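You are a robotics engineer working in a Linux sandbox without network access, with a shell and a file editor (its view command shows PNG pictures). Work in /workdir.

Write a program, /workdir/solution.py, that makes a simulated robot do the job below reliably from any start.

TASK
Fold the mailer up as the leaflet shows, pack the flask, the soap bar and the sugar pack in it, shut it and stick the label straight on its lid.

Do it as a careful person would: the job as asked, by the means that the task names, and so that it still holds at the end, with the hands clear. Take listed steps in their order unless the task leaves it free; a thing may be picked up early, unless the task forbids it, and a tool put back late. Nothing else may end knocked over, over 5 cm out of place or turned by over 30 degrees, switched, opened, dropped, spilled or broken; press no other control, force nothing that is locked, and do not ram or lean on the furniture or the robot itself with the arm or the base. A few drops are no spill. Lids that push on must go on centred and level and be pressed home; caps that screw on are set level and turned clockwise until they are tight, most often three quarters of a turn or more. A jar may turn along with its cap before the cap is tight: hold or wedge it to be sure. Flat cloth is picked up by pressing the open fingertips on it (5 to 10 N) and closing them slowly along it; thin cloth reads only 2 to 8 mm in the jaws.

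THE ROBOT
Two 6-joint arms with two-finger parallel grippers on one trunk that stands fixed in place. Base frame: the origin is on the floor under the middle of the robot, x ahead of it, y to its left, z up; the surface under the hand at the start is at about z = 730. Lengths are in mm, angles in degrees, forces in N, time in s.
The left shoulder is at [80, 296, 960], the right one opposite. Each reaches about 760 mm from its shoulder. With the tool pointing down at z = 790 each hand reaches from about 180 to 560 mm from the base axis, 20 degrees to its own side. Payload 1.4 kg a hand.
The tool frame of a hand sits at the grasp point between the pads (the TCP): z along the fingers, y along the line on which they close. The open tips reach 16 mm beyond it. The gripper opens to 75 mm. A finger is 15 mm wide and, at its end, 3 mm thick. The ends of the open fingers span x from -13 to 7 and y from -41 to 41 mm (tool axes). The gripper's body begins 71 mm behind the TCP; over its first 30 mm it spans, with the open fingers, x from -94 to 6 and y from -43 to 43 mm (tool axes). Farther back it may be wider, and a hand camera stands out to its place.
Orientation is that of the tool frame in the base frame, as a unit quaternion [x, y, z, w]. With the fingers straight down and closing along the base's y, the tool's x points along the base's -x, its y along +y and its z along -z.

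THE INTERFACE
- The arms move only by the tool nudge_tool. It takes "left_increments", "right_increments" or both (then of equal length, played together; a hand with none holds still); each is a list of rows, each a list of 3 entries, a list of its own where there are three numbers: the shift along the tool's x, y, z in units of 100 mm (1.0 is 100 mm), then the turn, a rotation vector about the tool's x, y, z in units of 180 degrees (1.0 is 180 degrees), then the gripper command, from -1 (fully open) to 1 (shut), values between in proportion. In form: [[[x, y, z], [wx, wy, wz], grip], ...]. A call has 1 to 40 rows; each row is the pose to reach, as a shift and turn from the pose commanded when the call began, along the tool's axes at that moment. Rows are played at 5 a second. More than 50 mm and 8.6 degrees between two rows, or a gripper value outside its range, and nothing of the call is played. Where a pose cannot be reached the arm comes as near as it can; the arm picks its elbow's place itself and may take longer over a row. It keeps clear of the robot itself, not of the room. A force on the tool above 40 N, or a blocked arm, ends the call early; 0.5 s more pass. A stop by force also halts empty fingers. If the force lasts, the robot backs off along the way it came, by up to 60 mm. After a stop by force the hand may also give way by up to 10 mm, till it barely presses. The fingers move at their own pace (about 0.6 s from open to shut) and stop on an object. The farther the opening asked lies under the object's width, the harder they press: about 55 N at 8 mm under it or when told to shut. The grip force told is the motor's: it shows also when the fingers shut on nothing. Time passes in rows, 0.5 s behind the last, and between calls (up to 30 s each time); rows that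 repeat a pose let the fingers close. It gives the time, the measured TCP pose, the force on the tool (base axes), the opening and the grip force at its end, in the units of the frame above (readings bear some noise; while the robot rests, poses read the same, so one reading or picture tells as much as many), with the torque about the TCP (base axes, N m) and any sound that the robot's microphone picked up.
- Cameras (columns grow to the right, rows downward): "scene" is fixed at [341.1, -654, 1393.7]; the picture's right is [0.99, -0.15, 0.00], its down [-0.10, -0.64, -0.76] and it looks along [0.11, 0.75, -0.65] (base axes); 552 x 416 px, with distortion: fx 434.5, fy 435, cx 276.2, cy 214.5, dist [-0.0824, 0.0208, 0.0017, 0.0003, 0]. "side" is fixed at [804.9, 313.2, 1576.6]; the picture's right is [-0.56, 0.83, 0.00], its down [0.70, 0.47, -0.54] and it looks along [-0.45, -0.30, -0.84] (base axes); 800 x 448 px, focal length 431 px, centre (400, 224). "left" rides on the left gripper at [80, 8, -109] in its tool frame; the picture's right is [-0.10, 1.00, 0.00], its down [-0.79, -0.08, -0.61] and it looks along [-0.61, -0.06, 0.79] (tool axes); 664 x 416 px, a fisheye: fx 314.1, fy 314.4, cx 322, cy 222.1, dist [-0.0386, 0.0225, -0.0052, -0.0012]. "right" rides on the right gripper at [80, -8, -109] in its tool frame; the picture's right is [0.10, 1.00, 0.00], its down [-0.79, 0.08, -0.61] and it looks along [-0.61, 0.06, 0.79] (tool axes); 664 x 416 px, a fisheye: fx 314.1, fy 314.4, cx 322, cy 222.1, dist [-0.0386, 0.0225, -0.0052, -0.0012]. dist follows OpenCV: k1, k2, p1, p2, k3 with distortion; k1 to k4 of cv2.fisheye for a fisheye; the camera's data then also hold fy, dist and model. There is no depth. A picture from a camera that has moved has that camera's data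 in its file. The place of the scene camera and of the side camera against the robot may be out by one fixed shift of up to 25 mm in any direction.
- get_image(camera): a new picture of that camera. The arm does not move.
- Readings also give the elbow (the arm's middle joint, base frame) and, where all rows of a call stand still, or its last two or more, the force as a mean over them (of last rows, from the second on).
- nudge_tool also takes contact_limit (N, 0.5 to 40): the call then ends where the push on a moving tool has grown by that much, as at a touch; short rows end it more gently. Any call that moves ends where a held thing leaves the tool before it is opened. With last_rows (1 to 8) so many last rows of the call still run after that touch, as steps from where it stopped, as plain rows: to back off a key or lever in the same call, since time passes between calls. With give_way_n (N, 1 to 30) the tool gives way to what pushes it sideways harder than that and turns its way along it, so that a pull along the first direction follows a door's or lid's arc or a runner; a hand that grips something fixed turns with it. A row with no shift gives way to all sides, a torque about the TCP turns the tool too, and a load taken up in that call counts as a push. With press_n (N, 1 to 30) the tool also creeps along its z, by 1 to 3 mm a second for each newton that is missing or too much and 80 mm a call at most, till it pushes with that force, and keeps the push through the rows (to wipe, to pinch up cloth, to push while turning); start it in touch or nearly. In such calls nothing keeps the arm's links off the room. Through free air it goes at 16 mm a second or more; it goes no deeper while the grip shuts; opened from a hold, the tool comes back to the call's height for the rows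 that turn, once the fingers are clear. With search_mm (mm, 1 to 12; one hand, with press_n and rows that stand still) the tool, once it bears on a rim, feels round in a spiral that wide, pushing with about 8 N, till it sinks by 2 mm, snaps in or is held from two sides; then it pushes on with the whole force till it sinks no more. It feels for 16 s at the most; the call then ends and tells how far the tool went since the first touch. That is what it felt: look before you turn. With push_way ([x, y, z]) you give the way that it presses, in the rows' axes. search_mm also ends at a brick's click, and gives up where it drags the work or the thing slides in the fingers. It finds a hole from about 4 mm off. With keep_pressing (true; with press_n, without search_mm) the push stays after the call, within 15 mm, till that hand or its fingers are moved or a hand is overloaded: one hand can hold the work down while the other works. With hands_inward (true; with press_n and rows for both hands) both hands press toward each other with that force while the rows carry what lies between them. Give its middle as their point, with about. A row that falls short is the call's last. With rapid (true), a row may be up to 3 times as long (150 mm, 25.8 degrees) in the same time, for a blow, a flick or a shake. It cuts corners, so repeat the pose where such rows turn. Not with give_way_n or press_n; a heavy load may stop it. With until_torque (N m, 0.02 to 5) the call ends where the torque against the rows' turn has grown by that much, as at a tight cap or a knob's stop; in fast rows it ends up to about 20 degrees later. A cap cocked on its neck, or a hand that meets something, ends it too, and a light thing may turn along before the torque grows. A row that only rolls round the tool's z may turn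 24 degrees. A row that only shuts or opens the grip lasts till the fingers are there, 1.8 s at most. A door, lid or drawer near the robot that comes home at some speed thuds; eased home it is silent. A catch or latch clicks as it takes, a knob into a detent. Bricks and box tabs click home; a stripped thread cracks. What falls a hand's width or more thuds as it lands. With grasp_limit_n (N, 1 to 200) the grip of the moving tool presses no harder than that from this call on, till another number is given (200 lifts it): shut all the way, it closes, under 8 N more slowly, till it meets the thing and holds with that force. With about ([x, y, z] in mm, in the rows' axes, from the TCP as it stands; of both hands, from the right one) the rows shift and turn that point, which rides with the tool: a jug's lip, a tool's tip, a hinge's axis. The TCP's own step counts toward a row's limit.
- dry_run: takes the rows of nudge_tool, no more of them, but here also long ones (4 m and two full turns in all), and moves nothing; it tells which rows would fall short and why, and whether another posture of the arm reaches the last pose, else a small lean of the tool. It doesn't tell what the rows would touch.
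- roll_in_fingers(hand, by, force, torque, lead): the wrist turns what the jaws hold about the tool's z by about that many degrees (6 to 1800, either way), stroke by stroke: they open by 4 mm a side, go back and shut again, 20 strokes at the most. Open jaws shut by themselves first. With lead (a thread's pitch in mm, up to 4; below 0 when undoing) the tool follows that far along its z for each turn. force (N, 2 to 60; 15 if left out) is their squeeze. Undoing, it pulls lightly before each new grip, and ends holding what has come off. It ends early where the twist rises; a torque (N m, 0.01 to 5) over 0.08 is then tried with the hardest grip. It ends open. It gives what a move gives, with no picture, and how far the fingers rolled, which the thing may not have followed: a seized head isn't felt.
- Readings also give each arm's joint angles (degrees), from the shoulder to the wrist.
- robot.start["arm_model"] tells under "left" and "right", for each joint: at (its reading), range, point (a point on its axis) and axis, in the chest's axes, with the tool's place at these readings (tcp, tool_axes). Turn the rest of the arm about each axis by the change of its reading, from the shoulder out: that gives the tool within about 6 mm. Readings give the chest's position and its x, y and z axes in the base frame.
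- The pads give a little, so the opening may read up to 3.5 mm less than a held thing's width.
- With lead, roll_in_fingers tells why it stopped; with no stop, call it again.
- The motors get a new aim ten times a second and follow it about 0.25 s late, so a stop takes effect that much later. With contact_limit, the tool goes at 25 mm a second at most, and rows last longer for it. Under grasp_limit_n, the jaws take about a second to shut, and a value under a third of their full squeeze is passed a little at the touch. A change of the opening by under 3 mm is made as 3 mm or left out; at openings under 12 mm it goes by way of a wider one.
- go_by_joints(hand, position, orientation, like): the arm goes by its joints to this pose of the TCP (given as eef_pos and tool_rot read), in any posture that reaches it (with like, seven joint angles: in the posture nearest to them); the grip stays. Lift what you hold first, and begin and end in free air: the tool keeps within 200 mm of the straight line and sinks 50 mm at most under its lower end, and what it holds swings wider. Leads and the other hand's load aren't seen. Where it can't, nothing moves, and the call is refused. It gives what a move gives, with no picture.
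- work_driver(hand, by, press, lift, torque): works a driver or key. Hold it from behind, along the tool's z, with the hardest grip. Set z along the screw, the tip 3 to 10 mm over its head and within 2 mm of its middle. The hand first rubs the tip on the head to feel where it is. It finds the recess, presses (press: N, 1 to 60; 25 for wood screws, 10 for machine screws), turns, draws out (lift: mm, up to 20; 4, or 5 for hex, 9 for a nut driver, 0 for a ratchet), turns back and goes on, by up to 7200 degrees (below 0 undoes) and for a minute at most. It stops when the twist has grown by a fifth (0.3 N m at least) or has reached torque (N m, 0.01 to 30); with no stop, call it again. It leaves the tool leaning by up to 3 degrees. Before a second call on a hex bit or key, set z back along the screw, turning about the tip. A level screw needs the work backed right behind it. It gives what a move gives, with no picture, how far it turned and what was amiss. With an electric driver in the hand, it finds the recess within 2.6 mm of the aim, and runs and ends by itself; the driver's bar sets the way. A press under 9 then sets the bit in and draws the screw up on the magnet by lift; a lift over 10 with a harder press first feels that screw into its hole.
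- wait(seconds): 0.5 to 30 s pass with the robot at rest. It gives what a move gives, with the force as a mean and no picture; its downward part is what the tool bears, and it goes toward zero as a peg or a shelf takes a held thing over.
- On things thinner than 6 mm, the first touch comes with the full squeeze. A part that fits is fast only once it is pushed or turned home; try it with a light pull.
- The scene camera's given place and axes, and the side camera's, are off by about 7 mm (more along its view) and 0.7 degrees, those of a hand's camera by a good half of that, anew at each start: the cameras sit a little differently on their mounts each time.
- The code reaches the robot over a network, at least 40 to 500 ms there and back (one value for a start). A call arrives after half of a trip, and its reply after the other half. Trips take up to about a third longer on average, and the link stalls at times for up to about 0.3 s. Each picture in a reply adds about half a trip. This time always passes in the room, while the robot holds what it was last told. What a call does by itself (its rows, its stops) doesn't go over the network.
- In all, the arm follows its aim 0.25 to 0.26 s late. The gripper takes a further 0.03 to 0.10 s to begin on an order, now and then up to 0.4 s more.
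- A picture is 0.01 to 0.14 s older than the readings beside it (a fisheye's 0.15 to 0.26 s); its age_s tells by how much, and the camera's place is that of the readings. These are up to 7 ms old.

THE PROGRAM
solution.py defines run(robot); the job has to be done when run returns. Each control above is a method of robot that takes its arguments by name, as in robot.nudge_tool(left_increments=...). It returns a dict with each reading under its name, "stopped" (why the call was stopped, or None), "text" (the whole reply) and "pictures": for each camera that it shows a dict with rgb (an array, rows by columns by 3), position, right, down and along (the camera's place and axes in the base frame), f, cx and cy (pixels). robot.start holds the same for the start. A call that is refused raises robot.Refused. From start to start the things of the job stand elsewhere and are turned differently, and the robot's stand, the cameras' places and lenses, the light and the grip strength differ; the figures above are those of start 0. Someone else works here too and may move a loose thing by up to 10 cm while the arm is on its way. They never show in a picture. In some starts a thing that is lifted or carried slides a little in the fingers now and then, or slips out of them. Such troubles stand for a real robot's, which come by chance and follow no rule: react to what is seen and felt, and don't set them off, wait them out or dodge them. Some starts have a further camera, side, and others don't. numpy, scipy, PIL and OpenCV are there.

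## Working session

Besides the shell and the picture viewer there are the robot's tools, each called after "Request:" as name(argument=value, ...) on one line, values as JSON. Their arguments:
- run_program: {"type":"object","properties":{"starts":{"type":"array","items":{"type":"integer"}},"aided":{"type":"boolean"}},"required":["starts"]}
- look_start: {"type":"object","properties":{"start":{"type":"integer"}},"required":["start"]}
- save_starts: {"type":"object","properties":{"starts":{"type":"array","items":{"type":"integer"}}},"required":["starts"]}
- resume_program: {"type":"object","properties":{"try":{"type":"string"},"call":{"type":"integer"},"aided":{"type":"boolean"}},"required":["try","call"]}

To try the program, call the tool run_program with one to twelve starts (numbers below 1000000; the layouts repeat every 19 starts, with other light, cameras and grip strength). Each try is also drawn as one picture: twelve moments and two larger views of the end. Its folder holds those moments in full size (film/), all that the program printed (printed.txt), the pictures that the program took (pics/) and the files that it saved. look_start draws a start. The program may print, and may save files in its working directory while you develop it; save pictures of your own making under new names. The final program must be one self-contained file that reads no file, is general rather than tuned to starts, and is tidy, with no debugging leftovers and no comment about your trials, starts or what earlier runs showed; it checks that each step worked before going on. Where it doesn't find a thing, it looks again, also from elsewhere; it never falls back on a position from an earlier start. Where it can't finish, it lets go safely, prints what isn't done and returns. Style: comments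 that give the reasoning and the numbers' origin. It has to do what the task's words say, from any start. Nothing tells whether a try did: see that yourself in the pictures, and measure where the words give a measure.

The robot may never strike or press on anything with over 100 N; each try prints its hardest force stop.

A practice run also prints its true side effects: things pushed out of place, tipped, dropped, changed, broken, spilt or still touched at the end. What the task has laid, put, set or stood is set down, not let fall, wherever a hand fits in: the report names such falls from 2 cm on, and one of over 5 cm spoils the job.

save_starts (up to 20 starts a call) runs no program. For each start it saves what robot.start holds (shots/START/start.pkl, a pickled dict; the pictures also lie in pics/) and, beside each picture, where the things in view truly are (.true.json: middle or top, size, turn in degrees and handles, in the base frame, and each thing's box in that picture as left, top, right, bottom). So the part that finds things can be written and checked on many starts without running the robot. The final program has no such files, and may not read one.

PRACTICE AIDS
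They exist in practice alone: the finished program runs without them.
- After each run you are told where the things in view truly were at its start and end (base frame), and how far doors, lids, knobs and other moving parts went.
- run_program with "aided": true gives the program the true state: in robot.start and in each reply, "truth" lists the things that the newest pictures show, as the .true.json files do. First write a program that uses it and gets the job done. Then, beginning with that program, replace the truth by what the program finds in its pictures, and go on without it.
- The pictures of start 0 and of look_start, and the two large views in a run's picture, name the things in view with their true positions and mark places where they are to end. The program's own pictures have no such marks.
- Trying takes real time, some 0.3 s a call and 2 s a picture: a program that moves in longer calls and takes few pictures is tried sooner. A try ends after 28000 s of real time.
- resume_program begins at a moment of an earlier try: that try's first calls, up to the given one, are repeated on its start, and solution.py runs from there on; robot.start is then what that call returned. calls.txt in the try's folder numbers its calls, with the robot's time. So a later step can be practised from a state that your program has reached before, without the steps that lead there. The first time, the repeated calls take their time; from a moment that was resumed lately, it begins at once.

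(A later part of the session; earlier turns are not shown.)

```bash
cd /workdir; cat src/pack.py
```

```text
# ---------------------------------------------------------------- goods and label

def nearer(T):
    """The hand on the side of this pose."""
    return HANDS[int(T[1, 3] < 0)]


def near(A, B, length, angle):
    return bool(np.all(np.less(gap(A, B), (length, angle))))


class Packer(Folder):
    """The steps that find and move things."""
    margin = 22         # mm between the card and the items on the table
    aside = 430         # mm to either side within which the table is sure to bear an item
    held = None         # the thing that is being carried, the hand and its grip
    lifted = None       # the item that was picked up last
    missed = np.eye(4)  # where a thing was last looked for in vain

    # Poses of the left hand (the right one's mirror them) from which it looks over the table: x, y, height, pitch.
    # The second set is for what the first has not shown.
    OVERVIEWS = (((290, 330, 215, -12), (430, 300, 220, 5)), ((330, 180, 240, 0), (340, 450, 230, -5), (480, 400, 200, 15)))

    def survey(self, names):
        """Find these things, wherever they are on the table."""
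        x, y = self.tracker.M[:2, 3]
        pictures = [self.picture('scene')]
        for views in self.OVERVIEWS:
            for hand, s in zip(HANDS, (1, -1)):
                for ahead, aside, height, pitch in views:
                    T = pose([ahead, s * aside + y / 2, TABLE + height], upright(180, pitch))
                    if self.rate(hand, [(T, 75)], cards=[self.card()]) > 0:
                        self.travel(hand, T, 75)
                        pictures.append(self.picture(hand))
                self.park(hand)
            found = {name: find_anywhere(pictures, name, [(x + 130, y + 330), (x + 130, y - 330)]) for name in names}
            self.things.update({name: Block(T, BOUNDS[name]) for name, (score, T) in found.items() if score > 0.6})
            names = [name for name, (score, _) in found.items() if score <= 0.6]
            if not names:
                return
        raise Failure(f'the {names[0]} is not to be seen')

    def find_leaflet(self):
        """The leaflet stands close behind the blank and leans back by 35 degrees. If neither hand sees it there, it is not in the way."""
        guess = pose(self.tracker.M[:3, 3] + [370, 0, 0], rot('z', -90))
        for hand in (nearer(guess), other(nearer(guess))):
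            picture = self.peer(hand, guess[:3, 3], slants=(50, 58))
            score, T = match(picture, LEAFLET_FOOT, guess, 160, 3, np.arange(-30, 30.1, 2))
            self.park(hand)
            if score > 0.3:
                self.things['leaflet'] = Block(T @ pose(R=rot('x', 55)), ((-250, 0, -150), (250, 325, 0)))
                return

    def peer(self, hand, point, height=210, slants=(10, 30, 45)):
        """A picture of this point from so far above."""
        def place(slant, bearing):
            eye = point + height * (UP + np.tan(np.radians(slant)) * rot('z', bearing)[:, 0])
            # Pitched so, the camera sees the point between the fingertips and the picture's edge.
            return pose(eye, upright(bearing, slant - 20)) @ pose([-80, 0, 109])

        def rating(*option):
            T = place(*option)
            return min(self.rate(hand, [(T, 75)]), self.spare(self.posture(hand, T, 75), card=card) / 15)

        card = self.card()
        option = self.choose([(slant, bearing) for slant in slants for bearing in (180, 140, 220, 100, 260)], rating, 'a view')
        self.park(other(hand))
        with contextlib.suppress(Stopped):      # a view from a little short of the place will do
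            self.travel(hand, place(*option), None if self.held and self.held[1] == hand else 75)
        return self.picture(hand)

    def locate(self, name):
        """Have a close look at a thing, which may have been moved by 100 mm. Glare can hide it from one view,
        so each look is from elsewhere; after two in vain the whole table is searched."""
        for k, slants in enumerate(((10, 30, 45), (35, 45), (20, 30, 45), (45, 35), (0, 20, 40))):
            thing = self.things[name]
            picture = self.peer(nearer(thing.T), thing.T[:3, 3], slants=slants)
            score, T = find(picture, LOOKS[name], thing.T, 130)
            if score > (0.35 if near(T, thing.T, 12, 8) else 0.55):
                moved, thing.T = gap(thing.T, T)[0], square_up(picture, T) if name == 'label' else T
                if moved < 30:
                    return
            elif k % 2:
                self.survey([name])
        raise Failure(f'the {name} cannot be made out')

    def verify(self, hand, name):
        """Make sure that a thing is still there, now that the hand has come to it. If it was missed
        at this very place before and has been found there again, it is the hand's shadow that hides it."""
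        thing, missed = self.things[name], self.missed
        score, T = match(self.picture(hand), LOOKS[name], thing.T, 30, 2, np.arange(-16, 16.1, 4))
        if score < 0.2 or not near(T, thing.T, 14, 10):
            self.missed = thing.T
            self.check(near(missed, thing.T, 8, 6), f'the {name} is no longer where it was')

    # ------------------------------------------------------------ sliding

    def slide(self, name, goal):
        """Press two fingertips on an item and draw it to the goal. They hold twice as well as the table (friction 0.7 against 0.35)."""
        def place(bearing, pitch, t):
            return between(T, goal, t) @ pose([-3, 0, 0], upright(bearing, pitch)) @ pose([-5 * np.sign(pitch), 0, -16])

        def rating(hand, *touch):
            keys = [(place(*touch, t), opening, TIP) for t in (0, 1)] + [(pose(50 * UP) @ place(*touch, t), opening) for t in (0, 1)]
            return self.rate(hand, keys, cards=[card] * 4, but=[name])

        T, card, opening, force = self.things[name].T, self.card(), 24, 6
        hand, *touch = self.choose([(hand, bearing, pitch) for pitch in (0, 25, 45, -20) for hand in (nearer(T), other(nearer(T)))
                                    for bearing in range(-90, 270, 45)], rating, f'the {name}')
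        self.park(other(hand))
        self.travel(hand, pose(50 * UP) @ place(*touch, 0), opening)
        self.verify(hand, name)
        self.creep(hand, place(*touch, 0), 36 * UP)
        self.go(hand, place(*touch, 0), push=-force * UP)
        way = unit(place(*touch, 1)[:3, 3] - place(*touch, 0)[:3, 3])
        self.go(hand, *[place(*touch, t) for t in (0.25, 0.5, 0.75, 1)], speed=8, push=force * (0.3 * way - UP))
        self.go(hand, place(*touch, 1))
        self.go(hand, pose(50 * UP) @ place(*touch, 1))

    def sweep(self, site):
        """The mailer's poses on its way to the site: straight, or round a corner if the feeder is in the way."""
        M = self.tracker.M
        shift = site[:3, 3] - M[:3, 3]
        ways = [[between(A, B, t) for A, B in ((M, corner), (corner, site)) for t in (0.5, 1)]
                for corner in (between(M, site, 0.5), pose(shift * [0, 1, 0]) @ M, pose(shift) @ M, pose(-shift) @ site)]
        return self.best(ways, lambda *way: min(map(self.clearance, way[:-1])) / 4)[0]

    def shift(self, site):
        """Draw the mailer to the site by a panel that stands."""
        self.clear_way(self.sweep(site))
        if not near(self.tracker.M, site, 7, 2.5):
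            move = site @ inv(self.tracker.M)
            hand = self.hold_front(HANDS, (30, 65), move) if self.tracker.angles['front'] > 66 else self.hold_ear(move)
            self.go(hand, *[M @ inv(self.tracker.M) @ self.here(hand) for M in self.sweep(site)], speed=8)
            self.tracker.put(site)
            self.let_go(hand)
            self.look(hand, 'scene', moved=8)

    def work_area(self, sites):
        """The card's points as the mailer passes these poses. While its sides are open, the hands need the whole flat blank's room."""
        angles = self.tracker.angles if self.tracker.angles['left outer'] > 80 else {}
        return np.vstack([card_points(M, angles) for M in sites])

    def clear_way(self, sites):
        """Slide aside the items that lie where the mailer is to go."""
        self.clear(self.work_area(sites), ITEMS)

    def clear(self, area, names):
        for name in 3 * names:
            if name in self.things and self.things[name].distance(area).min() < self.margin:
                self.locate(name)
                if self.things[name].distance(area).min() < self.margin:
                    self.set_aside(name, area, names)

    def set_aside(self, name, area, movable, suits=lambda goal: 1):
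        """Slide an item, by the shortest free way, to a place that lies off this area and suits.
        Where there is none, the other movable items make room first."""
        thing, card, tree = self.things[name], self.card(), cKDTree(area)
        movable = tuple(one for one in movable if one != name)

        def room(T, but):
            points = apply(T, thing.skin())
            return min(card.query(points, distance_upper_bound=60)[0].min(),
                       *[one.distance(points).min() for key, one in self.things.items() if key not in (name, *but)])

        def rating(goal, but=()):
            score = (tree.query(apply(goal, thing.skin()), distance_upper_bound=90)[0].min() - self.margin - 6) / 15
            if score > 0:
                score = min(score, (room(goal, but) - 12) / 8)
            if score < 0 or min(room(T, but) for T in way(goal)) < min(room(thing.T, but) - 2, 8):
                return -1
            return min(score, suits(goal))

        def way(goal):
            return [between(thing.T, goal, t) for t in np.linspace(0.1, 1, 10)]

        x, y = thing.T[:2, 3]
        goals = [pose(thing.T[:3, 3] + length * rot('z', heading)[:, 0], rot('z', turn) @ thing.T[:3, :3])
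                 for length in range(30, 260, 25) for turn in (0, 35, -35, 70, -70) for heading in range(0, 360, 20)]
        goals = [(T,) for T in goals if min(x - 5, 290) < T[0, 3] < 570 and 130 < T[1, 3] * np.sign(y) < self.aside]      # within reach
        (goal,), score = self.best(goals, rating)
        if score < 0:
            goal, = self.choose(goals, lambda T: rating(T, movable), f'a free place for the {name}')
            self.clear(np.vstack([area] + [apply(T, thing.skin()) for T in way(goal)[2:]]), movable)
        self.slide(name, goal)
        thing.T = goal
        self.locate(name)

    # ------------------------------------------------------------ packing

    # Where each item goes in the box (X, Y), and how far it leans as it is set down: the fingers
    # thicken by 20 degrees towards the hand and would else meet the side walls.
    BERTHS = {'soap bar': (54, 10, -15), 'sugar pack': (-53, 10, 15), 'flask': (0, 5, 0)}
    # From which end the hand comes, and how far it is pitched to keep its body off the standing lid.
    GRIPS = ((1, 33), (-1, 33), (1, 40), (-1, 40))

    @staticmethod
    def grip(way, pitch):
        """The hand's pose in an item's frame, with the jaws across its width."""
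        return pose([0, 0, -9], upright(90 + 90 * way, pitch)) @ pose([0, 0, -11])

    def berth(self, name, way, pitch):
        (X, Y, lean), (_, half, height) = self.BERTHS[name], np.abs(BOUNDS[name][0])
        item = pose([X, Y, CARD + abs(sin(lean)) * half], rot('y', lean) @ rot('z', 90 * way)) @ pose(height * UP)
        return self.tracker.M @ item @ self.grip(way, pitch)

    def rate_grip(self, name, T, card, *grip):
        T = T @ self.grip(*grip)
        return min(self.rate(nearer(T), [(T, 70), (pose(60 * UP) @ T, 70)], cards=[card] * 2, but=[name]),
                   card.query(apply(T, both(ROUGH_FINGER, 70)), distance_upper_bound=30)[0].min() / 10 - 1)

    def rate_berth(self, hand, name, *grip):
        return self.rate(hand, [(self.berth(name, *grip), 50)], but=ITEMS)

    def take(self, name):
        """Pick an item up, after sliding it to a better place if need be."""
        def ease(T):
            return max(self.rate_grip(name, T, card, *grip) for grip in self.GRIPS) - 0.15

        card = self.card()
        self.locate(name)
        for _ in range(3):
            if ease(self.things[name].T) < 0:
                self.set_aside(name, self.work_area([self.tracker.M]), ITEMS, ease)
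        thing = self.things[name]
        hand = nearer(thing.T)
        grip = self.choose(self.GRIPS, lambda *grip: min(self.rate_grip(name, thing.T, card, *grip), self.rate_berth(hand, name, *grip)),
                           f'the {name}')
        arm, T = self.arms[hand], thing.T @ self.grip(*grip)
        self.travel(hand, pose(60 * UP) @ T, 70)
        self.verify(hand, name)
        self.creep(hand, T, 40 * UP)
        self.go(hand, T, opening=0, grasp_limit_n=10, hold=8)       # gentle enough for a light carton
        self.check(abs(arm.width - 2 * thing.high[1]) < 5, f'the {name} is not properly in the jaws')
        arm.load, self.held, self.lifted = apply(inv(self.grip(*grip)), thing.skin()), (name, hand, grip), name
        self.go(hand, pose(50 * UP) @ T, speed=10)

    def unload(self):
        self.held = None
        for arm in self.arms.values():
            arm.load = np.zeros((0, 3))

    def put_back(self):
        """Set the item that is being carried down where it was taken, unless it has slipped out."""
        name, hand, grip = self.held
        if self.arms[hand].width > 35 and self.arms[hand].squeeze > 3:
            T = self.things[name].T @ self.grip(*grip)
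            self.travel(hand, pose(50 * UP) @ T)
            self.go(hand, T, speed=8)
            self.unload()
            self.let_go(hand, 70)
        self.unload()

    def lies_in_box(self, hand, name):
        middle = self.tracker.M @ pose([0, 0, CARD - BOUNDS[name][0][2]])
        for slants in ((15, 25, 35), (30, 40)):
            score, T = find(self.peer(hand, middle[:3, 3], 240, slants), LOOKS[name], middle, 90, CARD_COLOUR)
            if score > 0.4 and np.all(np.abs(apply(inv(middle), T[:3, 3])[:2]) < (82, 42)):
                return True
        return False

    def pack(self, name):
        """Put an item into the box. One that has slipped out of the jaws may have landed there."""
        hand = nearer(self.things[name].T)
        if self.lifted != name or not self.lies_in_box(hand, name):
            self.take(name)
            self.set_in(*self.held)
            self.check(self.lies_in_box(hand, name), f'the {name} does not lie in the box')
        del self.things[name]

    def set_in(self, name, hand, grip):
        arm, X = self.arms[hand], self.BERTHS[name][0]

        def above(Y, share=1.0):
            return share * self.tracker.M[:3, :3] @ [-X / 3, Y, 85]

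        self.approach(hand, lambda: pose(above(-5)) @ self.berth(name, *grip))
        T = self.berth(name, *grip)
        self.creep(hand, T, above(-5, 0.6))
        self.check(arm.width > 35, f'the {name} has slipped out of the jaws')
        self.unload()
        self.go(hand, T, push=-2 * UP)
        T = pose(6 * self.tracker.M[:3, 1]) @ T
        self.go(hand, T, speed=3)
        self.go(hand, T, opening=arm.width + 7, hold=4)
        self.go(hand, pose(above(-25)) @ T, speed=12)
        self.look(hand, moved=4)

    # ------------------------------------------------------------ the label

    LABEL_SPOT = np.array([12, 3, 64.0])        # the leaflet has it a little right of the lid's middle
    # The camera's side, and the hand's lean to the front and pitch. The more it leans, the less the label is bent.
    LABEL_GRIPS = [(bearing, lean, pitch) for lean in (50, 42, 35, 28, 23) for bearing, pitch in ((0, 0), (180, 0), (180, -30), (180, -44))]

    @staticmethod
    def lower_tip(grip, opening):
        bearing, _, pitch = grip
        return np.array([5 * np.sign(pitch), cos(bearing) * opening / 2, 16])

    def peeling_path(self, grip):
        """The hand's poses and openings. The lower fingertip gets under the half of the label that stands out from the feeder, and
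        lifts it about the peel bar (at Y = -2) into the pads' plane. Jaws that closed on it as it lies would wring it off the bar."""
        bearing, lean, pitch = grip
        L, R, wide = self.things['label'].T, rot('x', lean) @ upright(bearing, pitch), 28 / sin(lean)
        steps = (-35, -20, wide), (-15, -20, wide), (-15, -2, 20), (-8, 5.5, 0)
        return [(L @ pose([0, Y, Z], R) @ pose(-self.lower_tip(grip, opening)), opening) for Y, Z, opening in steps]

    def laying_pose(self, grip, Y, Z, opening=0, lean=45):
        """The lower fingertip this far from where it holds the laid label."""
        bearing, _, pitch = grip
        R = rot('x', min(lean, 45 - abs(pitch) / 4)) @ upright(bearing, pitch)
        return self.at(self.LABEL_SPOT + [0, Y - 12, Z], R, self.lower_tip(grip, opening))

    def pinning_pose(self, grip, opening):
        """The hand leaning back a little, so that the upper fingertip stands on the laid label."""
        return self.laying_pose(grip, -opening * cos(8), opening * sin(8), opening, -8)

    def choose_label_grip(self):
        def rating(*grip):
            keys = self.peeling_path(grip)
            keys += [(pose(60 * UP) @ T, opening) for T, opening in keys[::3]]
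            keys += [(self.laying_pose(grip, 7, 70), 0), (self.laying_pose(grip, 0, 3), 0),
                     (self.pinning_pose(grip, 0), 0), (self.pinning_pose(grip, 45), 45)]
            return self.rate(nearer(self.things['label'].T), keys, cards=[card] * len(keys), but=['label'])

        card = self.card()
        return self.choose(self.LABEL_GRIPS, rating, 'the label')

    def take_label(self):
        """Pinch the label's free edge and peel it off the feeder."""
        self.locate('label')
        L, grip = self.things['label'].T, self.choose_label_grip()
        hand, (path, openings) = nearer(L), zip(*self.peeling_path(grip))
        self.travel(hand, pose(60 * UP) @ path[0], openings[0])
        self.verify(hand, 'label')
        self.creep(hand, path[0], 30 * UP)
        self.go(hand, *path, opening=openings, speed=3, grasp_limit_n=200, hold=4)
        self.go(hand, pose(28 * UP - 18 * L[:3, 1]) @ path[-1], speed=4)
        self.held = 'label', hand, grip
        self.go(hand, pose(60 * UP) @ path[-1])

    def lay_label(self, hand, grip):
        """Let the far edge touch first and lower the label on to the lid. It sticks to the lower finger and
        would swing about on it, so the upper one pins it down before the jaws open."""
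        self.approach(hand, lambda: self.laying_pose(grip, 7, 70))
        self.creep(hand, self.laying_pose(grip, 7, 25), 30 * UP)
        self.go(hand, self.laying_pose(grip, 2, 12), self.laying_pose(grip, 0, 4), speed=4)
        self.unload()
        self.go(hand, self.laying_pose(grip, 0, 3), push=-2.5 * UP)
        self.go(hand, self.laying_pose(grip, 0, 2, 0, 20), self.pinning_pose(grip, 0), push=-4 * UP, speed=6)
        for opening in (0, 45):
            self.go(hand, self.pinning_pose(grip, opening), opening=[opening], push=-7 * UP, speed=4, hold=4)
        self.go(hand, self.here(hand))
        self.go(hand, self.laying_pose(grip, -45, 30, 45, 15), speed=8)

    def find_label(self, hand):
        """The label's pose on the lid."""
        for slants in ((10, 30, 45), (35, 45)):
            picture = self.peer(hand, apply(self.tracker.M, self.LABEL_SPOT), 190, slants)
            self.look(hand)
            score, T = find(picture, LOOKS['label'][1:], self.tracker.M @ pose(self.LABEL_SPOT), 60, CARD_COLOUR)
            if score > 0.5:
                return square_up(picture, T)
        raise Failure('the label is not to be seen on the lid')

    def press_label(self, L):
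        """Press the label down all over, a fingertip's width at a time. Rubbing would drag the box along."""
        spots = [(X * way, Y) for Y, way in ((0, 1), (-16, -1), (16, 1)) for X in (0, 17, 34, -17, -34)]

        def place(bearing, pitch, spot):
            return L @ pose([*spot, 0], upright(bearing, pitch)) @ pose([-5 * np.sign(pitch), 0, -16])

        def rating(hand, *touch):
            corners = [place(*touch, (X, Y)) for X in (-34, 34) for Y in (-16, 16)]
            return self.rate(hand, [(T, 0, TIP) for T in corners] + [(pose(30 * UP) @ T, 0) for T in corners])

        hand, *touch = self.choose([(hand, bearing, pitch) for pitch in (0, 20, 40) for hand in (nearer(L), other(nearer(L)))
                                    for bearing in (-90, 0, 180, 90)], rating, 'the laid label')
        self.park(other(hand))
        self.travel(hand, pose(30 * UP) @ place(*touch, spots[0]), 0)
        for spot in spots:
            T = place(*touch, spot)
            self.go(hand, pose(15 * UP) @ T, T, speed=8)
            self.go(hand, T, push=-7 * UP)
            self.go(hand, T, pose(15 * UP) @ T, speed=5)
```

```bash
cd /workdir; python3 /tmp/sl.py 096_start63 | tail -40 | cut -c1-220; cat src/shape.py
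```

```text
[662] sugar pack 1 33 1
[681] find suga 0.69 [4 -1 -1]
[681] DONE 14 load 7s
[681] site 375 -6 -94 c0
[683] find flas 0.85 [1 -2 -1]
[683] flask 1 33 0
[702] find flas 0.66 [0 -1 -0]
[702] DONE 15 load 3s
[702] site 375 -5 -94 c0
[702] lid 168 40 1 0
[708] tuck flap 35 0
[720] look r 133 tu~46 M[394, -10] -93 t0 fw=90 l=-1 tf=46
[720] tuck 50 -130 1 1
[730] look r 143 off[-13 2 1] tu~64 li~0 M[394, -10] -94 t0 fw=90 l=-0 tf=64
[730] right wing 175 200 1 0
[742] look r 97 rw~96 li~0 M[392, -12] -93 t0 l=-1
[744] DONE 16 fold_flaps 3s
[744] site 380 -11 -94 c0
[744] front wall right 60 34 0
[752] left wing 175 -20 -1 0
[754] look l 129 off[-17 2 0] M[397, -14] -93 t0 fw=89
[761] ODD ['stopped in row 7 (left hand): the held thing left the tool; the comman']
[766] look l 88 off[-13 8 1] lw~96 li~0 M[396, -15] -94 t0 fw=89
[769] DONE 17 fold_left_wing 2s
[769] site 383 -7 -93 c0
[772] lid 30 1
[776] look l 76 off[-11 2 1] WRONG tu64/55 M[396, -15] -94 t0 l=-1 tf=54
[798] look ls 214 li~91 tu~88 M[397, -14] -93 t0 fw=89 l=91 tf=88
[798] label 0 23 0 1
[798] DONE 18 close 2s
[801] find labe 0.79 [0 5 0]
[801] label 0 23 0 1
[824] look r 119 off[-16 5 1] M[399, -14] -94 t0 fw=89 l=91 tf=88
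[824] find labe 0.96 [3 1 0]
[824] DONE 19 put_label_on 2s
[827] find labe 0.94 [3 1 0]
[827] laid label right -90 0 1
[876] find labe 0.95 [2 0 1]
[876] DONE 20 stick_label 2s
[877] MARK end


# ---------------------------------------------------------------- the room that an arm takes

def lattice(corners, step):
    """Points all over the skin of the solid whose eight corners are given, as a 2 x 2 x 2 array."""
    corners = np.reshape(corners, (2, 2, 2, 3)).astype(float)
    counts = [int(np.linalg.norm(np.diff(corners, axis=k), axis=-1).max() / step) + 2 for k in range(3)]
    u, v, w = [np.c_[1 - t, t] for t in (np.linspace(0, 1, n) for n in counts)]
    points = np.einsum('ai,bj,ck,ijkd->abcd', u, v, w, corners)
    skin = np.ones(counts, bool)
    skin[1:-1, 1:-1, 1:-1] = False
    return points[skin]


def slab(a, b, step):
    """The solid between two rectangles, each given as z, x from, x to, y from, y to."""
    return lattice([[x, y, z] for z, x0, x1, y0, y1 in (a, b) for x in (x0, x1) for y in (y0, y1)], step)


def finger(step):
    """One finger with its pad at y = 0 (tool axes); measured in the hands' pictures of each other."""
    sections = ((16, -6, 6, 0, 2.5), (-2, -20, 6, 0, 5.5), (-36, -55, 7, 0, 19), (-55, -90, 7, 0, 27))
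    return np.vstack([slab(a, b, step * k) for a, b, k in zip(sections, sections[1:], (1, 1.6, 2.2))])


def both(points, opening):
    return np.vstack([(points + [0, opening / 2, 0]) * [1, side, 1] for side in (-1, 1)])


FINGER, ROUGH_FINGER = finger(2.5), finger(9)
PALM = slab((-60, -94, 6, -40, 40), (-85, -94, 6, -43, 43), 18)
PLATFORM = 164, 900         # the robot keeps its arms ahead of or above these, for its own stand
GUARD = 35                  # and it keeps them this far apart


def rod(a, b, radius):
    n = int(np.linalg.norm(np.subtract(a, b)) / max(radius * 0.7, 8)) + 2
    return np.linspace([*a, radius], [*b, radius], n)


def balls(arm, q, opening):
    """The arm as balls (x, y, z, radius), fingers first, where its motors read it to be."""
    tool, p, axes = arm.chain(q)
    eye = arm.lens[:3, 3]
    hand = np.vstack([np.pad(np.vstack([both(ROUGH_FINGER, opening), PALM, arm.load]), ((0, 0), (0, 1))),
                      rod([-44, 0, -100], [-44, 0, -170], 30), rod([-20, 0, -125], eye + [0, 0, -14], 6),
                      rod(eye + [5, 0, -7], eye + [8, 0, -11], 16)])
    hand[:, :3] = apply(tool, hand[:, :3])
    wrist = apply(tool, [-44, 0, -166])
    along = unit(p[3] - p[2])
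    knuckle = p[2] + 55 * along + 50 * np.cross(along, axes[2])       # the forearm is cranked upwards
    return np.vstack([hand, rod(wrist, p[4] + unit(p[4] - wrist) * 8, 42), rod(p[4], p[3], 34),
                      rod(p[3], knuckle, 38), rod(knuckle, p[2], 42)])


def placed(arm, q, opening, T=None):
    """The arm's balls where the motors read them, and where they truly are."""
    read = balls(arm, q, opening)
    T = arm.true_pose(q, 0) if T is None else T
    return read, np.c_[apply(T @ inv(arm.read_pose(q)), read[:, :3]), read[:, 3]]


def draw_arm(mask, picture, arm):
    """Mark the pixels in which an arm may stand."""
    T = arm.true_pose()
    for part in (*np.split(both(ROUGH_FINGER, arm.width), 2), PALM, PALM * [1, 1.25, 1.2] + [6, 0, 0]):
        uv, ok = picture.project(apply(T, part))
        if ok.any():
            hull = cv2.convexHull(np.int32(uv))
            cv2.fillPoly(mask, [hull], 1)
            cv2.polylines(mask, [hull], True, 1, 14 if picture.name == arm.hand else 6)
    links = placed(arm, arm.q, 0)[1][2 * len(ROUGH_FINGER) + len(PALM) + len(arm.load):]
    links = np.vstack([links, rod(*arm.chain(arm.q)[1][1:3], 42)])
    uv, _ = picture.project(links[:, :3])
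    for centre, (*point, radius) in zip(uv, np.c_[apply(inv(picture.T), links[:, :3]), links[:, 3]]):
        if point[2] > radius:
            cv2.circle(mask, np.int32(centre).tolist(), int(picture.f[0] * radius / np.linalg.norm(point)) + 2, 1, -1)


def distance(a, b):
    """The least gap between two sets of balls, up to 60 mm."""
    a, b = [one[np.all((one > two.min(0) - 150) & (one < two.max(0) + 150), 1)] for one, two in ((a, b), (b, a))]
    return (cdist(a[:, :3], b[:, :3]) - a[:, 3:] - b[:, 3]).min(initial=60)


class Block:
    """Something that stands on the table: a pose, and its lowest and highest corner in that frame."""

    def __init__(self, T, bounds):
        self.T, (self.low, self.high) = T, np.array(bounds, float)

    def skin(self):
        (x0, y0, z0), (x1, y1, z1) = self.low, self.high
        return slab((z0, x0, x1, y0, y1), (z1, x0, x1, y0, y1), 15)

    def distance(self, points):
        points = apply(inv(self.T), points)
        beyond = np.maximum(points - self.high, [*self.low[:2], -np.inf] - points)     # there is no room underneath
        return np.linalg.norm(np.maximum(beyond, 0), axis=-1) + np.minimum(beyond.max(-1), 0)


def make_grids(step=9):
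    grids = {}
    for k, (name, panel) in enumerate(PANELS.items()):
        low, high = panel.outline.min(0), panel.outline.max(0)
        grid = np.mgrid[low[0] + 2:high[0]:step, low[1] + 2:high[1]:step].reshape(2, -1).T
        grid = np.vstack([grid[inside(panel.outline, grid)], EDGE_AT[EDGE_PANEL == k]])
        grids[name] = np.c_[grid, np.full(len(grid), CARD / 2)]
    return grids


GRIDS = make_grids()


def card_points(M, angles, names=PANELS):
    poses = panel_poses(M, angles)
    return np.vstack([apply(poses[name], GRIDS[name]) for name in names])
```

```bash
cd /workdir; python3 /tmp/sl.py 096_start63 | grep -n -i -B6 -A14 "trouble" | head -90 | cut -c1-200; cat /tmp/cc.py
```

```text
103-[587] find soap 0.74 [2 -0 -0]
104-[587] DONE 13 load 3s
105-[587] site 373 -5 -93 c0
106-[589] find suga 0.49 [-1 1 -0]
107-[589] sugar pack 1 33 0
108-[594] ODD ['stopped in row 6 (left hand): the force on the tool passed its limit a']
109:[594] Trouble with packing the sugar pack: the left hand was stopped in row 6 (left hand): the force on the tool passed its limit at 46 N (the readings are from after the
110-[605] look ls 240 li~-1 M[387, -11] -94 t0 fw=90 l=-0
111-[610] look rs 363 li~-2 M[387, -11] -94 t0 fw=90 l=-0
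112-[610] site 374 -5 -93 c0
113-[613] find suga 0.71 [-0 2 -0]
114-[615] find suga 0.86 [2 -2 -0]
115-[615] sugar pack 1 33 1
116-[616] ODD ['left hand out of reach, approached as far as the arm can: row 1 (row 1']
117-[617] ODD ['left hand out of reach, approached as far as the arm can: row 1 (row 1']
118-[618] ODD ['left hand out of reach, approached as far as the arm can: row 1 (row 1']
119-[619] ODD ['left hand out of reach, approached as far as the arm can: row 1 (row 1']
120-[620] ODD ['left hand out of reach, approached as far as the arm can: row 1 (row 1']
121-[621] ODD ['left hand out of reach, approached as far as the arm can: row 1 (row 1']
122-[622] ODD ['left hand out of reach, approached as far as the arm can: row 1 (row 1']
123-[623] ODD ['left hand out of reach, approached as far as the arm can: row 1 (row 1']
--
137-[638] ODD ['left hand out of reach, approached as far as the arm can: row 1 (row 1']
138-[639] ODD ['left hand out of reach, approached as far as the arm can: row 1 (row 1']
139-[640] ODD ['left hand out of reach, approached as far as the arm can: row 1 (row 1']
140-[641] ODD ['left hand out of reach, approached as far as the arm can: row 1 (row 1']
141-[642] ODD ['left hand out of reach, approached as far as the arm can: row 1 (row 1']
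142-[643] ODD ['left hand out of reach, approached as far as the arm can: row 1 (row 1']
143:[643] Trouble with packing the sugar pack: the sugar pack is not properly in the jaws
144-[644] ODD ['stopped (left hand): the force on the tool passed its limit at 397 N (']
145-[648] ODD ['left hand out of reach, approached as far as the arm can: row 14 (row ']
146-[654] look ls 213 li~-1 M[387, -11] -94 t0 fw=90 l=-0
147-[659] look rs 329 li~-2 M[387, -11] -94 t0 fw=90 l=-0
148-[659] site 374 -6 -93 c0
149-[662] find suga 0.56 [0 -0 0]
150-[662] sugar pack 1 33 1
151-[681] find suga 0.69 [4 -1 -1]
152-[681] DONE 14 load 7s
153-[681] site 375 -6 -94 c0
154-[683] find flas 0.85 [1 -2 -1]
155-[683] flask 1 33 0
156-[702] find flas 0.66 [0 -1 -0]
157-[702] DONE 15 load 3s
import sys,re; sys.path.insert(0,'/workdir/tools')
from fast import *
run,lo,hi=sys.argv[1],int(sys.argv[2]),int(sys.argv[3]); R=Run(run); frame=len(sys.argv)>4 and sys.argv[4]
for n in range(lo,hi+1):
    ang,ex,r,nm,kw=R.S[n]; h=R.hand(n) or kw.get('hand')
    if not h: print(n,nm,kw.get('camera','')); continue
    R.ref(n); a=R.b.arms[h]; q=np.array(r[h+'_joint angles'])[a.USED]; T=a.true_pose(q,0)
    nx=R.S[n+1][1][h]; Tt=a.true_pose(nx['told'],0)
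    F=inv(R.b.tracker.M) if frame=='M' else np.eye(4)
    t=R.TT[n-R.n0].get(frame) if frame else None
    print(n,h[0],nm[:2],len(kw.get(h+'_increments',[])),'tip',apply(F@T,TIP).round().astype(int),'told',apply(F@Tt,TIP).round().astype(int),f"w{r[h+'_grip_width']:.0f} g{r[h+'_grip_force']:.0f}",'F',np.round(r[h+'_force']).astype(int),'q',q.round().astype(int),'STOP' if r['stopped'] else '',*([np.int_(t['centre']),t['yaw'],t.get('tilt')] if t else []),*([R.ang(n,*sys.argv[5].split(','))] if len(sys.argv)>5 else []))
```

```bash
cd /workdir; export OMP_NUM_THREADS=1; python3 /tmp/cc.py 96:63 589 620 | cut -c1-200; python3 /tmp/cc.py 96:63 642 668 | cut -c1-200; ALL=1 python3 tools/calls.py 96:63 616 617 | cut -c1-700
```

```text
589 get_image left
590 l nu 22 tip [230 392 800] told [231 394 801] w71 g0 F [4 2 0] q [-10 -16 160  20 122  72] 
591 get_image left
592 l nu 1 tip [216 391 773] told [221 396 773] w71 g0 F [ 1 -2  2] q [-10  -9 163  12 122  72] 
593 l nu 6 tip [224 392 755] told [221 392 753] w71 g0 F [1 0 4] q [-10  -2 164   2 122  72] 
594 l nu 6 tip [226 395 754] told [226 395 754] w71 g0 F [-1 -3  6] q [ -8   0 165   0 124  73] STOP
595 l go 0 tip [225 394 754] told [226 395 754] w71 g0 F [ 0 -1  2] q [ -8   0 165   0 124  73] 
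596 wait 
597 l nu 3 tip [225 395 754] told [227 396 753] w75 g0 F [-2 -2  3] q [ -8   0 165   0 124  72] 
598 l nu 7 tip [221 347 822] told [228 349 828] w75 g0 F [ 0  2 -4] q [  9 -19 155  39 125  93] 
599 r go 0 tip [ 309 -381  954] told [ 310 -380  954] w0 g0 F [-2  0 -1] q [-14   7  99  72  94 -17] 
600 wait 
601 l nu 17 tip [310 380 956] told [312 381 957] w75 g0 F [-6 -4 -4] q [-15   6  99  70  90 -12] 
602 l nu 20 tip [297  -6 926] told [305 -13 923] w75 g0 F [-5  8 -3] q [52 25 80 63 97 53] 
603 get_image left
604 get_image left
605 get_image scene
606 l nu 20 tip [309 380 955] told [304 378 958] w75 g0 F [6 2 1] q [-15   6 100  70  90 -12] 
607 r nu 19 tip [299  -5 920] told [306   2 919] w75 g0 F [-6 -7 -2] q [ 50  25  82  64 102  47] 
608 get_image right
609 get_image right
610 get_image scene
611 r nu 19 tip [ 309 -381  957] told [ 303 -380  958] w75 g0 F [ 7 -1  3] q [-14   7  98  73  94 -16] 
612 l nu 9 tip [242 389 824] told [238 393 819] w75 g0 F [ 1 -1  2] q [-19  12 127  46  94 -16] 
613 get_image left
614 l nu 12 tip [236 355 864] told [237 351 862] w75 g0 F [3 2 2] q [-17 -24 145  39  86 -14] 
615 get_image left
616 l nu 20 tip [237 353 864] told [236 352 860] w75 g0 F [2 2 2] q [-17 -24 145  39  86 -12] 
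617 l nu 19 tip [238 353 864] told [236 352 859] w71 g0 F [-1  2  2] q [-17 -24 145  39  86 -12] 
618 l nu 19 tip [238 353 864] told [236 352 859] w71 g0 F [-1  1  3] q [-17 -24 145  39  86 -12] 
619 l nu 18 tip [238 353 864] told [236 352 859] w71 g0 F [0 1 3] q [-17 -24 145  39  86 -12] 
620 l nu 18 tip [238 353 864] told [236 352 859] w71 g0 F [0 1 2] q [-17 -24 145  39  86 -12] 
642 l nu 12 tip [237 353 863] told [236 351 855] w71 g0 F [0 1 3] q [-17 -24 145  39  86 -12] 
643 l nu 18 tip [238 353 864] told [236 351 855] w62 g0 F [-1  1  2] q [-17 -24 145  39  86 -12] 
644 l go 0 tip [247 341 757] told [273 355 737] w62 g0 F [ 2 -2  3] q [  1   7 151  14 113  56] STOP
645 wait 
646 l nu 4 tip [244 339 756] told [273 355 737] w75 g0 F [ 0 -2 -2] q [  0   7 152  14 112  51] 
647 l nu 7 tip [237 304 832] told [274 307 812] w75 g0 F [-1  2 -3] q [  9  -8 142  42 110  61] 
648 l nu 16 tip [357 349 938] told [309 371 942] w75 g0 F [-10  -1  -5] q [ -5  30  77  84  91 -23] 
649 l go 0 tip [304 379 961] told [310 380 954] w75 g0 F [3 0 3] q [-14   6  98  73  91 -14] 
650 wait 
651 l nu 20 tip [301 -10 921] told [308 -16 919] w75 g0 F [-5  6 -3] q [52 26 80 62 97 53] 
652 get_image left
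653 get_image left
654 get_image scene
655 l nu 20 tip [308 379 955] told [302 378 956] w75 g0 F [5 1 1] q [-15   6 100  70  90 -12] 
656 r nu 19 tip [311  -6 917] told [306   1 919] w75 g0 F [-3 -5 -1] q [ 49  26  80  64 102  46] 
657 get_image right
658 get_image right
659 get_image scene
660 r nu 19 tip [ 315 -382  953] told [ 303 -380  958] w75 g0 F [ 6 -1  2] q [-14   8  98  72  95 -16] 
661 l nu 7 tip [292 351 820] told [289 351 814] w75 g0 F [0 1 2] q [ -9  20 117  48  92  -7] 
662 get_image left
663 l nu 18 tip [275 356 796] told [278 359 799] w69 g0 F [ 5  0 -1] q [  2  -1 148  25 123  88] 
664 get_image left
665 l nu 1 tip [267 358 773] told [269 362 771] w69 g0 F [ 1 -1  2] q [  2   5 150  20 123  88] 
666 l nu 6 tip [274 357 754] told [269 358 751] w69 g0 F [1 2 3] q [  2  10 151  13 123  88] 
667 l nu 6 tip [275 357 736] told [270 358 733] w69 g0 F [-1 -1  3] q [  2  15 152   6 123  88] 
668 l nu 9 tip [277 358 738] told [279 361 738] w48 g10 F [-3  1  3] q [  2  15 151   7 123  88] 
616 l -350,-156,134 w75 M387,-11,-94 li=98 fr=91 lt=82 ba=89 ro=90 rfe=90 lo=90 rbe=90 rt=80 lfe=90 ri=99 lbe=90 left hand out of reach, approached as far as the arm can: row 1 (row 1: the arm would meet the robot's body; short by 5.0 mm and 4.0 degrees)
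617 l -351,-155,134 w71 left hand out of reach, approached as far as the arm can: row 1 (row 1: the arm would meet the robot's body; short by 8.0 mm and 7.0 degrees)
```

```bash
cd /workdir; cat tools/fast.py; ls runs | awk -F_ '{print $1}' | sort | uniq -c | tail -30 | tr '\n' ' '; grep -l "robot's body" runs/*/log.txt | wc -l; ls runs/096_start63; cat src/dev.py
```

```text
"""logs without decoding pictures; per-call records"""
import sys,re; sys.path.insert(0,'/workdir/tools')
import lib
from lib import *
from multiprocessing import Pool
@functools.lru_cache(2)
def rawlog(run): return sum([pickle.load(open(f,'rb')) for f in sorted(glob.glob(folder(run)+'/log?.pkl'))],[])
lib.log=rawlog
def runs(n): return sorted([f"{n}:{d.split('start')[-1]}" for d in glob.glob(f'/workdir/runs/{int(n):03d}_start*')],key=lambda r:int(r.split(':')[1]))
def lines(run,pat): return [(int(re.match(r'\[(\d+)',l)[1]),l.strip()) for l in open(folder(run)+'/log.txt') if re.match(r'\[\d',l) and re.search(pat,l)]
class Run:
    def __init__(s,run): s.name=run; s.S=states(run); s.TT=truths(run); s.b=up(bot_from(run,'end')); s.n0=min(s.S)
    def ref(s,n):
        set_state(s.b,s.S[n][1]); s.G=s.b.tracker.M@inv(tpose(s.TT[n-s.n0]['mailer']))
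    def hand(s,n): return 'left' if 'left_increments' in s.S[n][4] else 'right' if 'right_increments' in s.S[n][4] else None
    def pose(s,n,h):
        ang,ex,r,nm,kw=s.S[n]; a=s.b.arms[h]; set_state(s.b,ex); return inv(s.G@tpose(s.TT[n-s.n0]['mailer']))@a.true_pose(np.array(r[h+'_joint angles'])[a.USED],0)
    def tip(s,n,h,p=TIP): return apply(s.pose(n,h),p)
    def ang(s,n,*k): return [round(s.S[n][0].get(x,0)) for x in k]
    def width(s,n,h): return s.S[n][2][h+'_grip_width']
def each(f,n):
    with Pool(2) as p:
        for r in p.imap(f,runs(n) if not isinstance(n,list) else n):
            if r: print(r,flush=True)
      1 067       1 068       1 069       1 070       1 071       1 072       1 073       1 074       1 075       1 076       1 077       1 078       1 079       4 080      12 081      12 082       1 083       2 084       8 085      12 086      12 087      12 088      10 089       7 090       1 091       1 092       1 093       1 094       1 095      12 096 9
calls.txt
film
film.png
log.txt
log0.pkl
log1.pkl
log2.pkl
mark_0.pkl
mark_1.pkl
mark_10.pkl
mark_11.pkl
mark_12.pkl
mark_13.pkl
mark_14.pkl
mark_15.pkl
mark_16.pkl
mark_17.pkl
mark_18.pkl
mark_19.pkl
mark_2.pkl
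mark_20.pkl
mark_3.pkl
mark_4.pkl
mark_5.pkl
mark_6.pkl
mark_7.pkl
mark_8.pkl
mark_9.pkl
mark_end.pkl
pics
printed.txt
solution.py

import pickle, json, time, base64, zlib, traceback
np.set_printoptions(precision=2, suppress=True, linewidth=200)
class Dev:
    """development wrapper: logs all calls"""
    def __init__(s, robot):
        Dev.it = s; s.r = robot; s.start = robot.start; s.Refused = robot.Refused; s.n = N0; s.txt = open('log.txt', 'w'); s.bot = None; s.strict = False; s.verbose = False
        s.log = [('start', {}, robot.start, {})]; s.truth = {}; s.note(robot.start)
    def note(s, r):
        s.fresh = []
        for t in r.get('truth') or []:
            s.truth[t['name']] = t; s.fresh.append(t['name'])
        for n in list(s.fresh):
            w = 'mailer ' + n.split()[-2] + ' wall' if n.endswith(' ear') else None
            if w and w not in s.fresh and np.hypot(*s.truth[n]['axis'][:2]) < 0.5:
                a = s.truth[n]['axis']; y = np.radians(s.truth['mailer']['yaw']); out = np.array([-np.sin(y), np.cos(y)]) * (1 if 'back' in n else -1)
                s.truth[w] = dict(now=float(np.degrees(np.arctan2(abs(a[2]), np.sign(a[2]) * out @ a[:2])))); s.fresh.append(w)
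    def say(s, *a):
        s.txt.write(' '.join(map(str, (f'[{s.n}]', *a))) + '\n'); s.txt.flush()
    def angles(s):
        m = s.truth.get('mailer', {})
        return f"M{m.get('centre')} {m.get('yaw')} t{m.get('tilt')} " + ' '.join(f"{''.join(w[0] for w in n.split()[1:])}={s.truth[n]['now']:.1f}" for n in sorted(s.fresh) if abs(s.truth[n].get('now', 0)) > 0.25)
    def __getattr__(s, name):
        f = getattr(s.r, name)
        def call(**kw):
            r = f(**kw); s.n += 1; s.note(r)
            ex = {}
            if s.bot: ex = {h: dict(told=a.told.copy(), goal=a.goal.copy(), q=a.q.copy(), way=a.way.copy()) for h, a in s.bot.arms.items()}; ex['x'] = s.bot.tracker.x.copy()
            s.log.append((name, kw, r, ex))
            odd = [l for l in r['text'].split('\n') if l and not l.startswith(('time', 'left_', 'right_', 'chest', 'taken', 'stops so far')) and 'joints allow' not in l]
            if odd or r['stopped']: s.say('ODD', [o[:70] for o in odd])
            if s.strict and name != 'dry_run' and ('out of reach' in r['text'] or r['stopped'] and 'contact_limit' not in kw): raise RuntimeError('stop')
            if r.get('time', 0) > globals().get('CAP', 1e9): raise RuntimeError('time cap')
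            return r
        return call
    def state(s):
        b = s.bot
        def plain(o):
            if type(o).__module__ == Bot.__module__ and not isinstance(o, (Dev, Picture)):
                return ('OBJ', type(o).__name__, {k: plain(v) for k, v in o.__dict__.items() if k not in ('robot', 'reply', 'bot') and not (isinstance(o, Tracker) and k == 'arms')})
            if isinstance(o, dict): return {k: plain(v) for k, v in o.items()}
            if isinstance(o, (Picture, Dev)): return None
            return o
        return pickle.dumps((s.n, plain(b)))
    def mark(s, name):
        open(f'mark_{name}.pkl', 'wb').write(s.state()); s.say('MARK', name)
    def restore(s):
        def build(o):
            if isinstance(o, tuple) and len(o) == 3 and isinstance(o[0], str) and o[0] == 'OBJ':
                x = object.__new__(globals()[o[1]]); x.__dict__.update({k: build(v) for k, v in o[2].items()}); return x
            if isinstance(o, dict): return {k: build(v) for k, v in o.items()}
            return o
        b = build(pickle.loads(zlib.decompress(base64.b64decode(STATE)))[1]); b.tracker.arms = b.arms; b.robot = s; s.bot = b; b.reply = s.start
        return b
    def save(s):
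        def small(r):
            if not r.get('pictures'): return r
            return {**r, 'pictures': {k: {**p, 'rgb': cv2.imencode('.jpg', np.uint8(p['rgb'])[..., ::-1], [cv2.IMWRITE_JPEG_QUALITY, 93, cv2.IMWRITE_JPEG_SAMPLING_FACTOR, cv2.IMWRITE_JPEG_SAMPLING_FACTOR_444])[1].tobytes()} for k, p in r['pictures'].items()}}
        L = [(n, kw, small(r), {k: v.astype(np.float64)[np.triu_indices(len(v))] if k == 'P' else v for k, v in ex.items()}) for n, kw, r, ex in s.log]
        for k in range(0, len(L), 300): pickle.dump(L[k:k + 300], open(f'log{k // 300}.pkl', 'wb'))

def run(robot):
    d = Dev(robot)
    try:
        experiment(d)
    except Exception:
        t = [l[:150] for l in traceback.format_exc().split("\n") if l.strip(" ~^")]; d.say("\n".join(t[3:5] + t[-3:]))
    finally:
        d.save()
        if d.bot: d.mark('end')
```

```bash
cd /workdir; cat > /tmp/body.py <<'E'
import sys,re; sys.path.insert(0,'/workdir/tools')
from fast import *
def f(run):
    out=[]; 
    try: L=rawlog(run)
    except Exception as e: return None
    if not L: return None
    arms={h:Arm(lib.decode(L[0][2]) if hasattr(lib,'decode') else L[0][2],h) for h in HANDS} if False else None
    mn={h:[99,0,999] for h in HANDS}; last=None
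    for n,(nm,kw,r,ex) in enumerate(L):
        if 'left_joint angles' not in r: continue
        for h in HANDS:
            q=np.array(r[h+'_joint angles'])[Arm.USED]
            if q[1]<mn[h][0]: mn[h][0]=q[1]; mn[h][2]=(n,q.round().astype(int).tolist(),np.round(r[h+'_elbow']).astype(int).tolist())
            mn[h][1]=max(mn[h][1],q[2])
        m=re.search(r"(left|right) hand out of reach.*?\((.*?)\)",r['text'])
        if m and 'body' in m[2]:
            h=m[1]; q=np.array(r[h+'_joint angles'])[Arm.USED].round().astype(int).tolist()
            if q!=last: out.append(f"   {n} {h[0]} q{q} pos{np.int_(r[h+'_eef_pos'])} el{np.int_(r[h+'_elbow'])} {m[2][-32:]}")
            last=q
    return f"{run} "+' '.join(f"{h[0]} q3max {v[1]:.0f} {v[2]}" for h,v in mn.items() if v[0]<-15 or v[1]>156)+''.join('\n'+o for o in out[:3])
for n in sys.argv[1:]: each(f,n)
E
export OMP_NUM_THREADS=1; python3 /tmp/body.py 87 88 96 89 90 2>&1 | cut -c1-220
```

```text
87:0 
87:2 
87:3 
87:5 
87:6 r q3max 161 (65, [-10, -27, 158, 24, 95, -92], [-39, -282, 1195])
87:7 r q3max 148 (59, [2, -18, 148, 29, 97, -66], [-1, -302, 1211])
87:8 
87:12 
87:13 r q3max 164 (66, [21, -28, 152, 35, 106, -58], [-35, -336, 1194])
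87:14 
87:16 
87:17 
88:3 r q3max 163 (626, [28, -25, 141, 8, 81, -67], [-20, -343, 1200])
88:8 
88:19 
88:20 r q3max 157 (587, [32, -17, 136, 5, 78, -70], [11, -330, 1212])
88:23 r q3max 156 (639, [40, -19, 138, 2, 95, -58], [9, -343, 1209])
88:30 r q3max 161 (979, [24, -24, 150, 34, 109, -48], [-20, -336, 1201])
   588 l q[37, 23, 130, -2, 105, 30] pos[366  98 781] el[ 157  225 1203]  short by 7.0 mm and 1.0 degrees
   614 l q[37, 23, 130, 0, 105, 30] pos[366  98 783] el[ 157  226 1204]  short by 5.0 mm and 1.0 degrees
88:32 r q3max 159 (811, [18, -23, 149, 38, 102, -60], [-17, -326, 1204])
   509 l q[37, 25, 128, 4, 105, 29] pos[356 103 773] el[ 163  220 1200]  short by 5.0 mm and 1.0 degrees
88:37 l q3max 157 (433, [2, -13, 151, 28, 55, -83], [20, 302, 1217]) r q3max 166 (457, [20, 7, 130, 12, 64, 31], [107, -282, 1222])
   212 l q[8, 17, 152, -23, 99, -4] pos[356 285 758] el[ 158  285 1212]  short by 3.0 mm and 1.0 degrees
   566 r q[2, 32, 165, -66, 52, 43] pos[ 320 -166  784] el[ 221 -294 1183]  short by 8.0 mm and 0.0 degrees
   582 r q[47, 31, 116, 16, 113, 50] pos[349 -43 777] el[ 166 -187 1187]  short by 4.0 mm and 1.0 degrees
88:44 l q3max 166 (558, [-10, -16, 160, 21, 122, 74], [7, 291, 1213]) r q3max 161 (706, [-11, -28, 160, 23, 94, -93], [-42, -280, 1193])
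   251 l q[55, 34, 121, -2, 69, -37] pos[268 -51 757] el[ 156  165 1179]  short by 5.0 mm and 1.0 degrees
   560 l q[-10, -10, 163, 14, 122, 74] pos[229 380 795] el[  33  296 1220]  short by 4.0 mm and 0.0 degrees
   561 l q[-9, -10, 163, 13, 122, 74] pos[234 381 796] el[  34  296 1219]  short by 9.0 mm and 1.0 degrees
88:48 l q3max 158 (369, [14, -16, 154, 23, 61, -69], [10, 313, 1214]) r q3max 164 (640, [51, -14, 140, -7, 98, -50], [34, -332, 1217])
88:52 l q3max 151 (556, [47, -37, 151, 27, 102, 13], [-36, 402, 1170]) r q3max 158 (618, [54, -23, 141, 10, 102, -52], [13, -366, 1204])
88:55 
96:21 r q3max 160 (853, [26, -7, 153, -3, 130, -48], [50, -305, 1222])
   517 l q[26, 20, 137, -6, 97, 20] pos[370 158 774] el[ 160  250 1206]  short by 3.0 mm and 1.0 degrees
   612 l q[26, 20, 137, -6, 98, 20] pos[369 158 774] el[ 160  252 1207]  short by 4.0 mm and 1.0 degrees
96:22 l q3max 160 (712, [-33, 2, 146, 30, 59, -85], [84, 315, 1224]) r q3max 156 (759, [43, -20, 139, 4, 96, -58], [9, -347, 1208])
   618 r q[23, 19, 139, -4, 98, 16] pos[ 360 -185  772] el[ 155 -259 1209]  short by 6.0 mm and 1.0 degrees
   653 r q[23, 18, 139, -4, 98, 15] pos[ 362 -186  774] el[ 154 -260 1211]  short by 3.0 mm and 1.0 degrees
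96:24 r q3max 163 (637, [36, -20, 137, 9, 81, -61], [3, -342, 1208])
   544 r q[37, 25, 126, 15, 100, 38] pos[ 326 -104  772] el[ 165 -221 1200]  short by 5.0 mm and 1.0 degrees
96:27 
   614 l q[39, 25, 127, 7, 109, 37] pos[353 101 774] el[ 161  218 1198]  short by 4.0 mm and 1.0 degrees
96:28 r q3max 159 (824, [46, -4, 151, -10, 124, -56], [61, -299, 1223])
96:34 l q3max 161 (607, [1, -31, 161, -10, 59, 1], [-57, 302, 1186]) r q3max 157 (680, [41, 2, 131, -17, 66, -58], [81, -282, 1224])
96:45 r q3max 163 (724, [8, -25, 160, 20, 101, -62], [-30, -312, 1199])
96:49 l q3max 159 (554, [42, -13, 152, 6, 72, -41], [31, 326, 1217]) r q3max 162 (998, [24, -25, 150, 34, 109, -48], [-22, -336, 1200])
   603 l q[38, 25, 127, 4, 109, 42] pos[364  94 777] el[ 162  218 1199]  short by 7.0 mm and 1.0 degrees
96:51 l q3max 153 (642, [-6, -37, 150, 20, 72, -44], [-77, 286, 1171]) r q3max 159 (798, [22, -23, 157, 30, 103, -57], [-18, -331, 1203])
   547 l q[38, 24, 129, 4, 105, 30] pos[352 100 775] el[ 161  222 1201]  short by 7.0 mm and 1.0 degrees
96:56 l q3max 162 (479, [2, -22, 154, 31, 56, -78], [-19, 303, 1205]) r q3max 168 (920, [22, -9, 159, -21, 86, -93], [40, -308, 1221])
   633 r q[31, 20, 152, -44, 65, 58] pos[308 -30 825] el[ 153 -243 1207] short by 14.0 mm and 0.0 degrees
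   645 r q[30, 28, 152, -51, 64, 58] pos[307 -31 800] el[ 184 -227 1193]  short by 9.0 mm and 0.0 degrees
   646 r q[30, 28, 152, -52, 64, 58] pos[309 -30 801] el[ 184 -227 1193] short by 20.0 mm and 0.0 degrees
96:63 l q3max 165 (614, [-17, -24, 145, 39, 86, -14], [-23, 274, 1201]) r q3max 161 (808, [-11, -28, 159, 24, 95, -92], [-42, -281, 1193])
   251 l q[54, 32, 124, -2, 69, -40] pos[263 -40 759] el[ 153  171 1185]  short by 9.0 mm and 2.0 degrees
   265 l q[54, 32, 124, -3, 69, -40] pos[262 -40 759] el[ 152  171 1185] short by 19.0 mm and 4.0 degrees
   476 l q[48, 33, 113, 8, 108, 44] pos[359  -4 779] el[ 169  177 1180]  short by 7.0 mm and 1.0 degrees
96:74 r q3max 161 (608, [52, -22, 140, 7, 102, -47], [13, -360, 1206])
89:0 
89:1 
89:3 
89:4 
89:5 r q3max 163 (59, [-10, -12, 157, -7, 90, -86], [25, -294, 1218])
89:6 r q3max 161 (65, [-10, -27, 159, 23, 95, -92], [-39, -282, 1195])
89:7 r q3max 157 (65, [5, -21, 155, 25, 98, -64], [-15, -307, 1206])
89:11 r q3max 162 (66, [24, -25, 151, 34, 109, -48], [-22, -337, 1200])
89:13 r q3max 161 (66, [22, -24, 151, 34, 108, -52], [-20, -332, 1202])
89:17 
90:1 
90:3 
90:4 
90:6 r q3max 160 (65, [-10, -28, 159, 23, 95, -92], [-40, -281, 1194])
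90:7 r q3max 156 (65, [5, -21, 155, 24, 98, -64], [-14, -306, 1206])
90:13 r q3max 162 (66, [22, -24, 151, 34, 108, -52], [-23, -333, 1200])
90:17 
```

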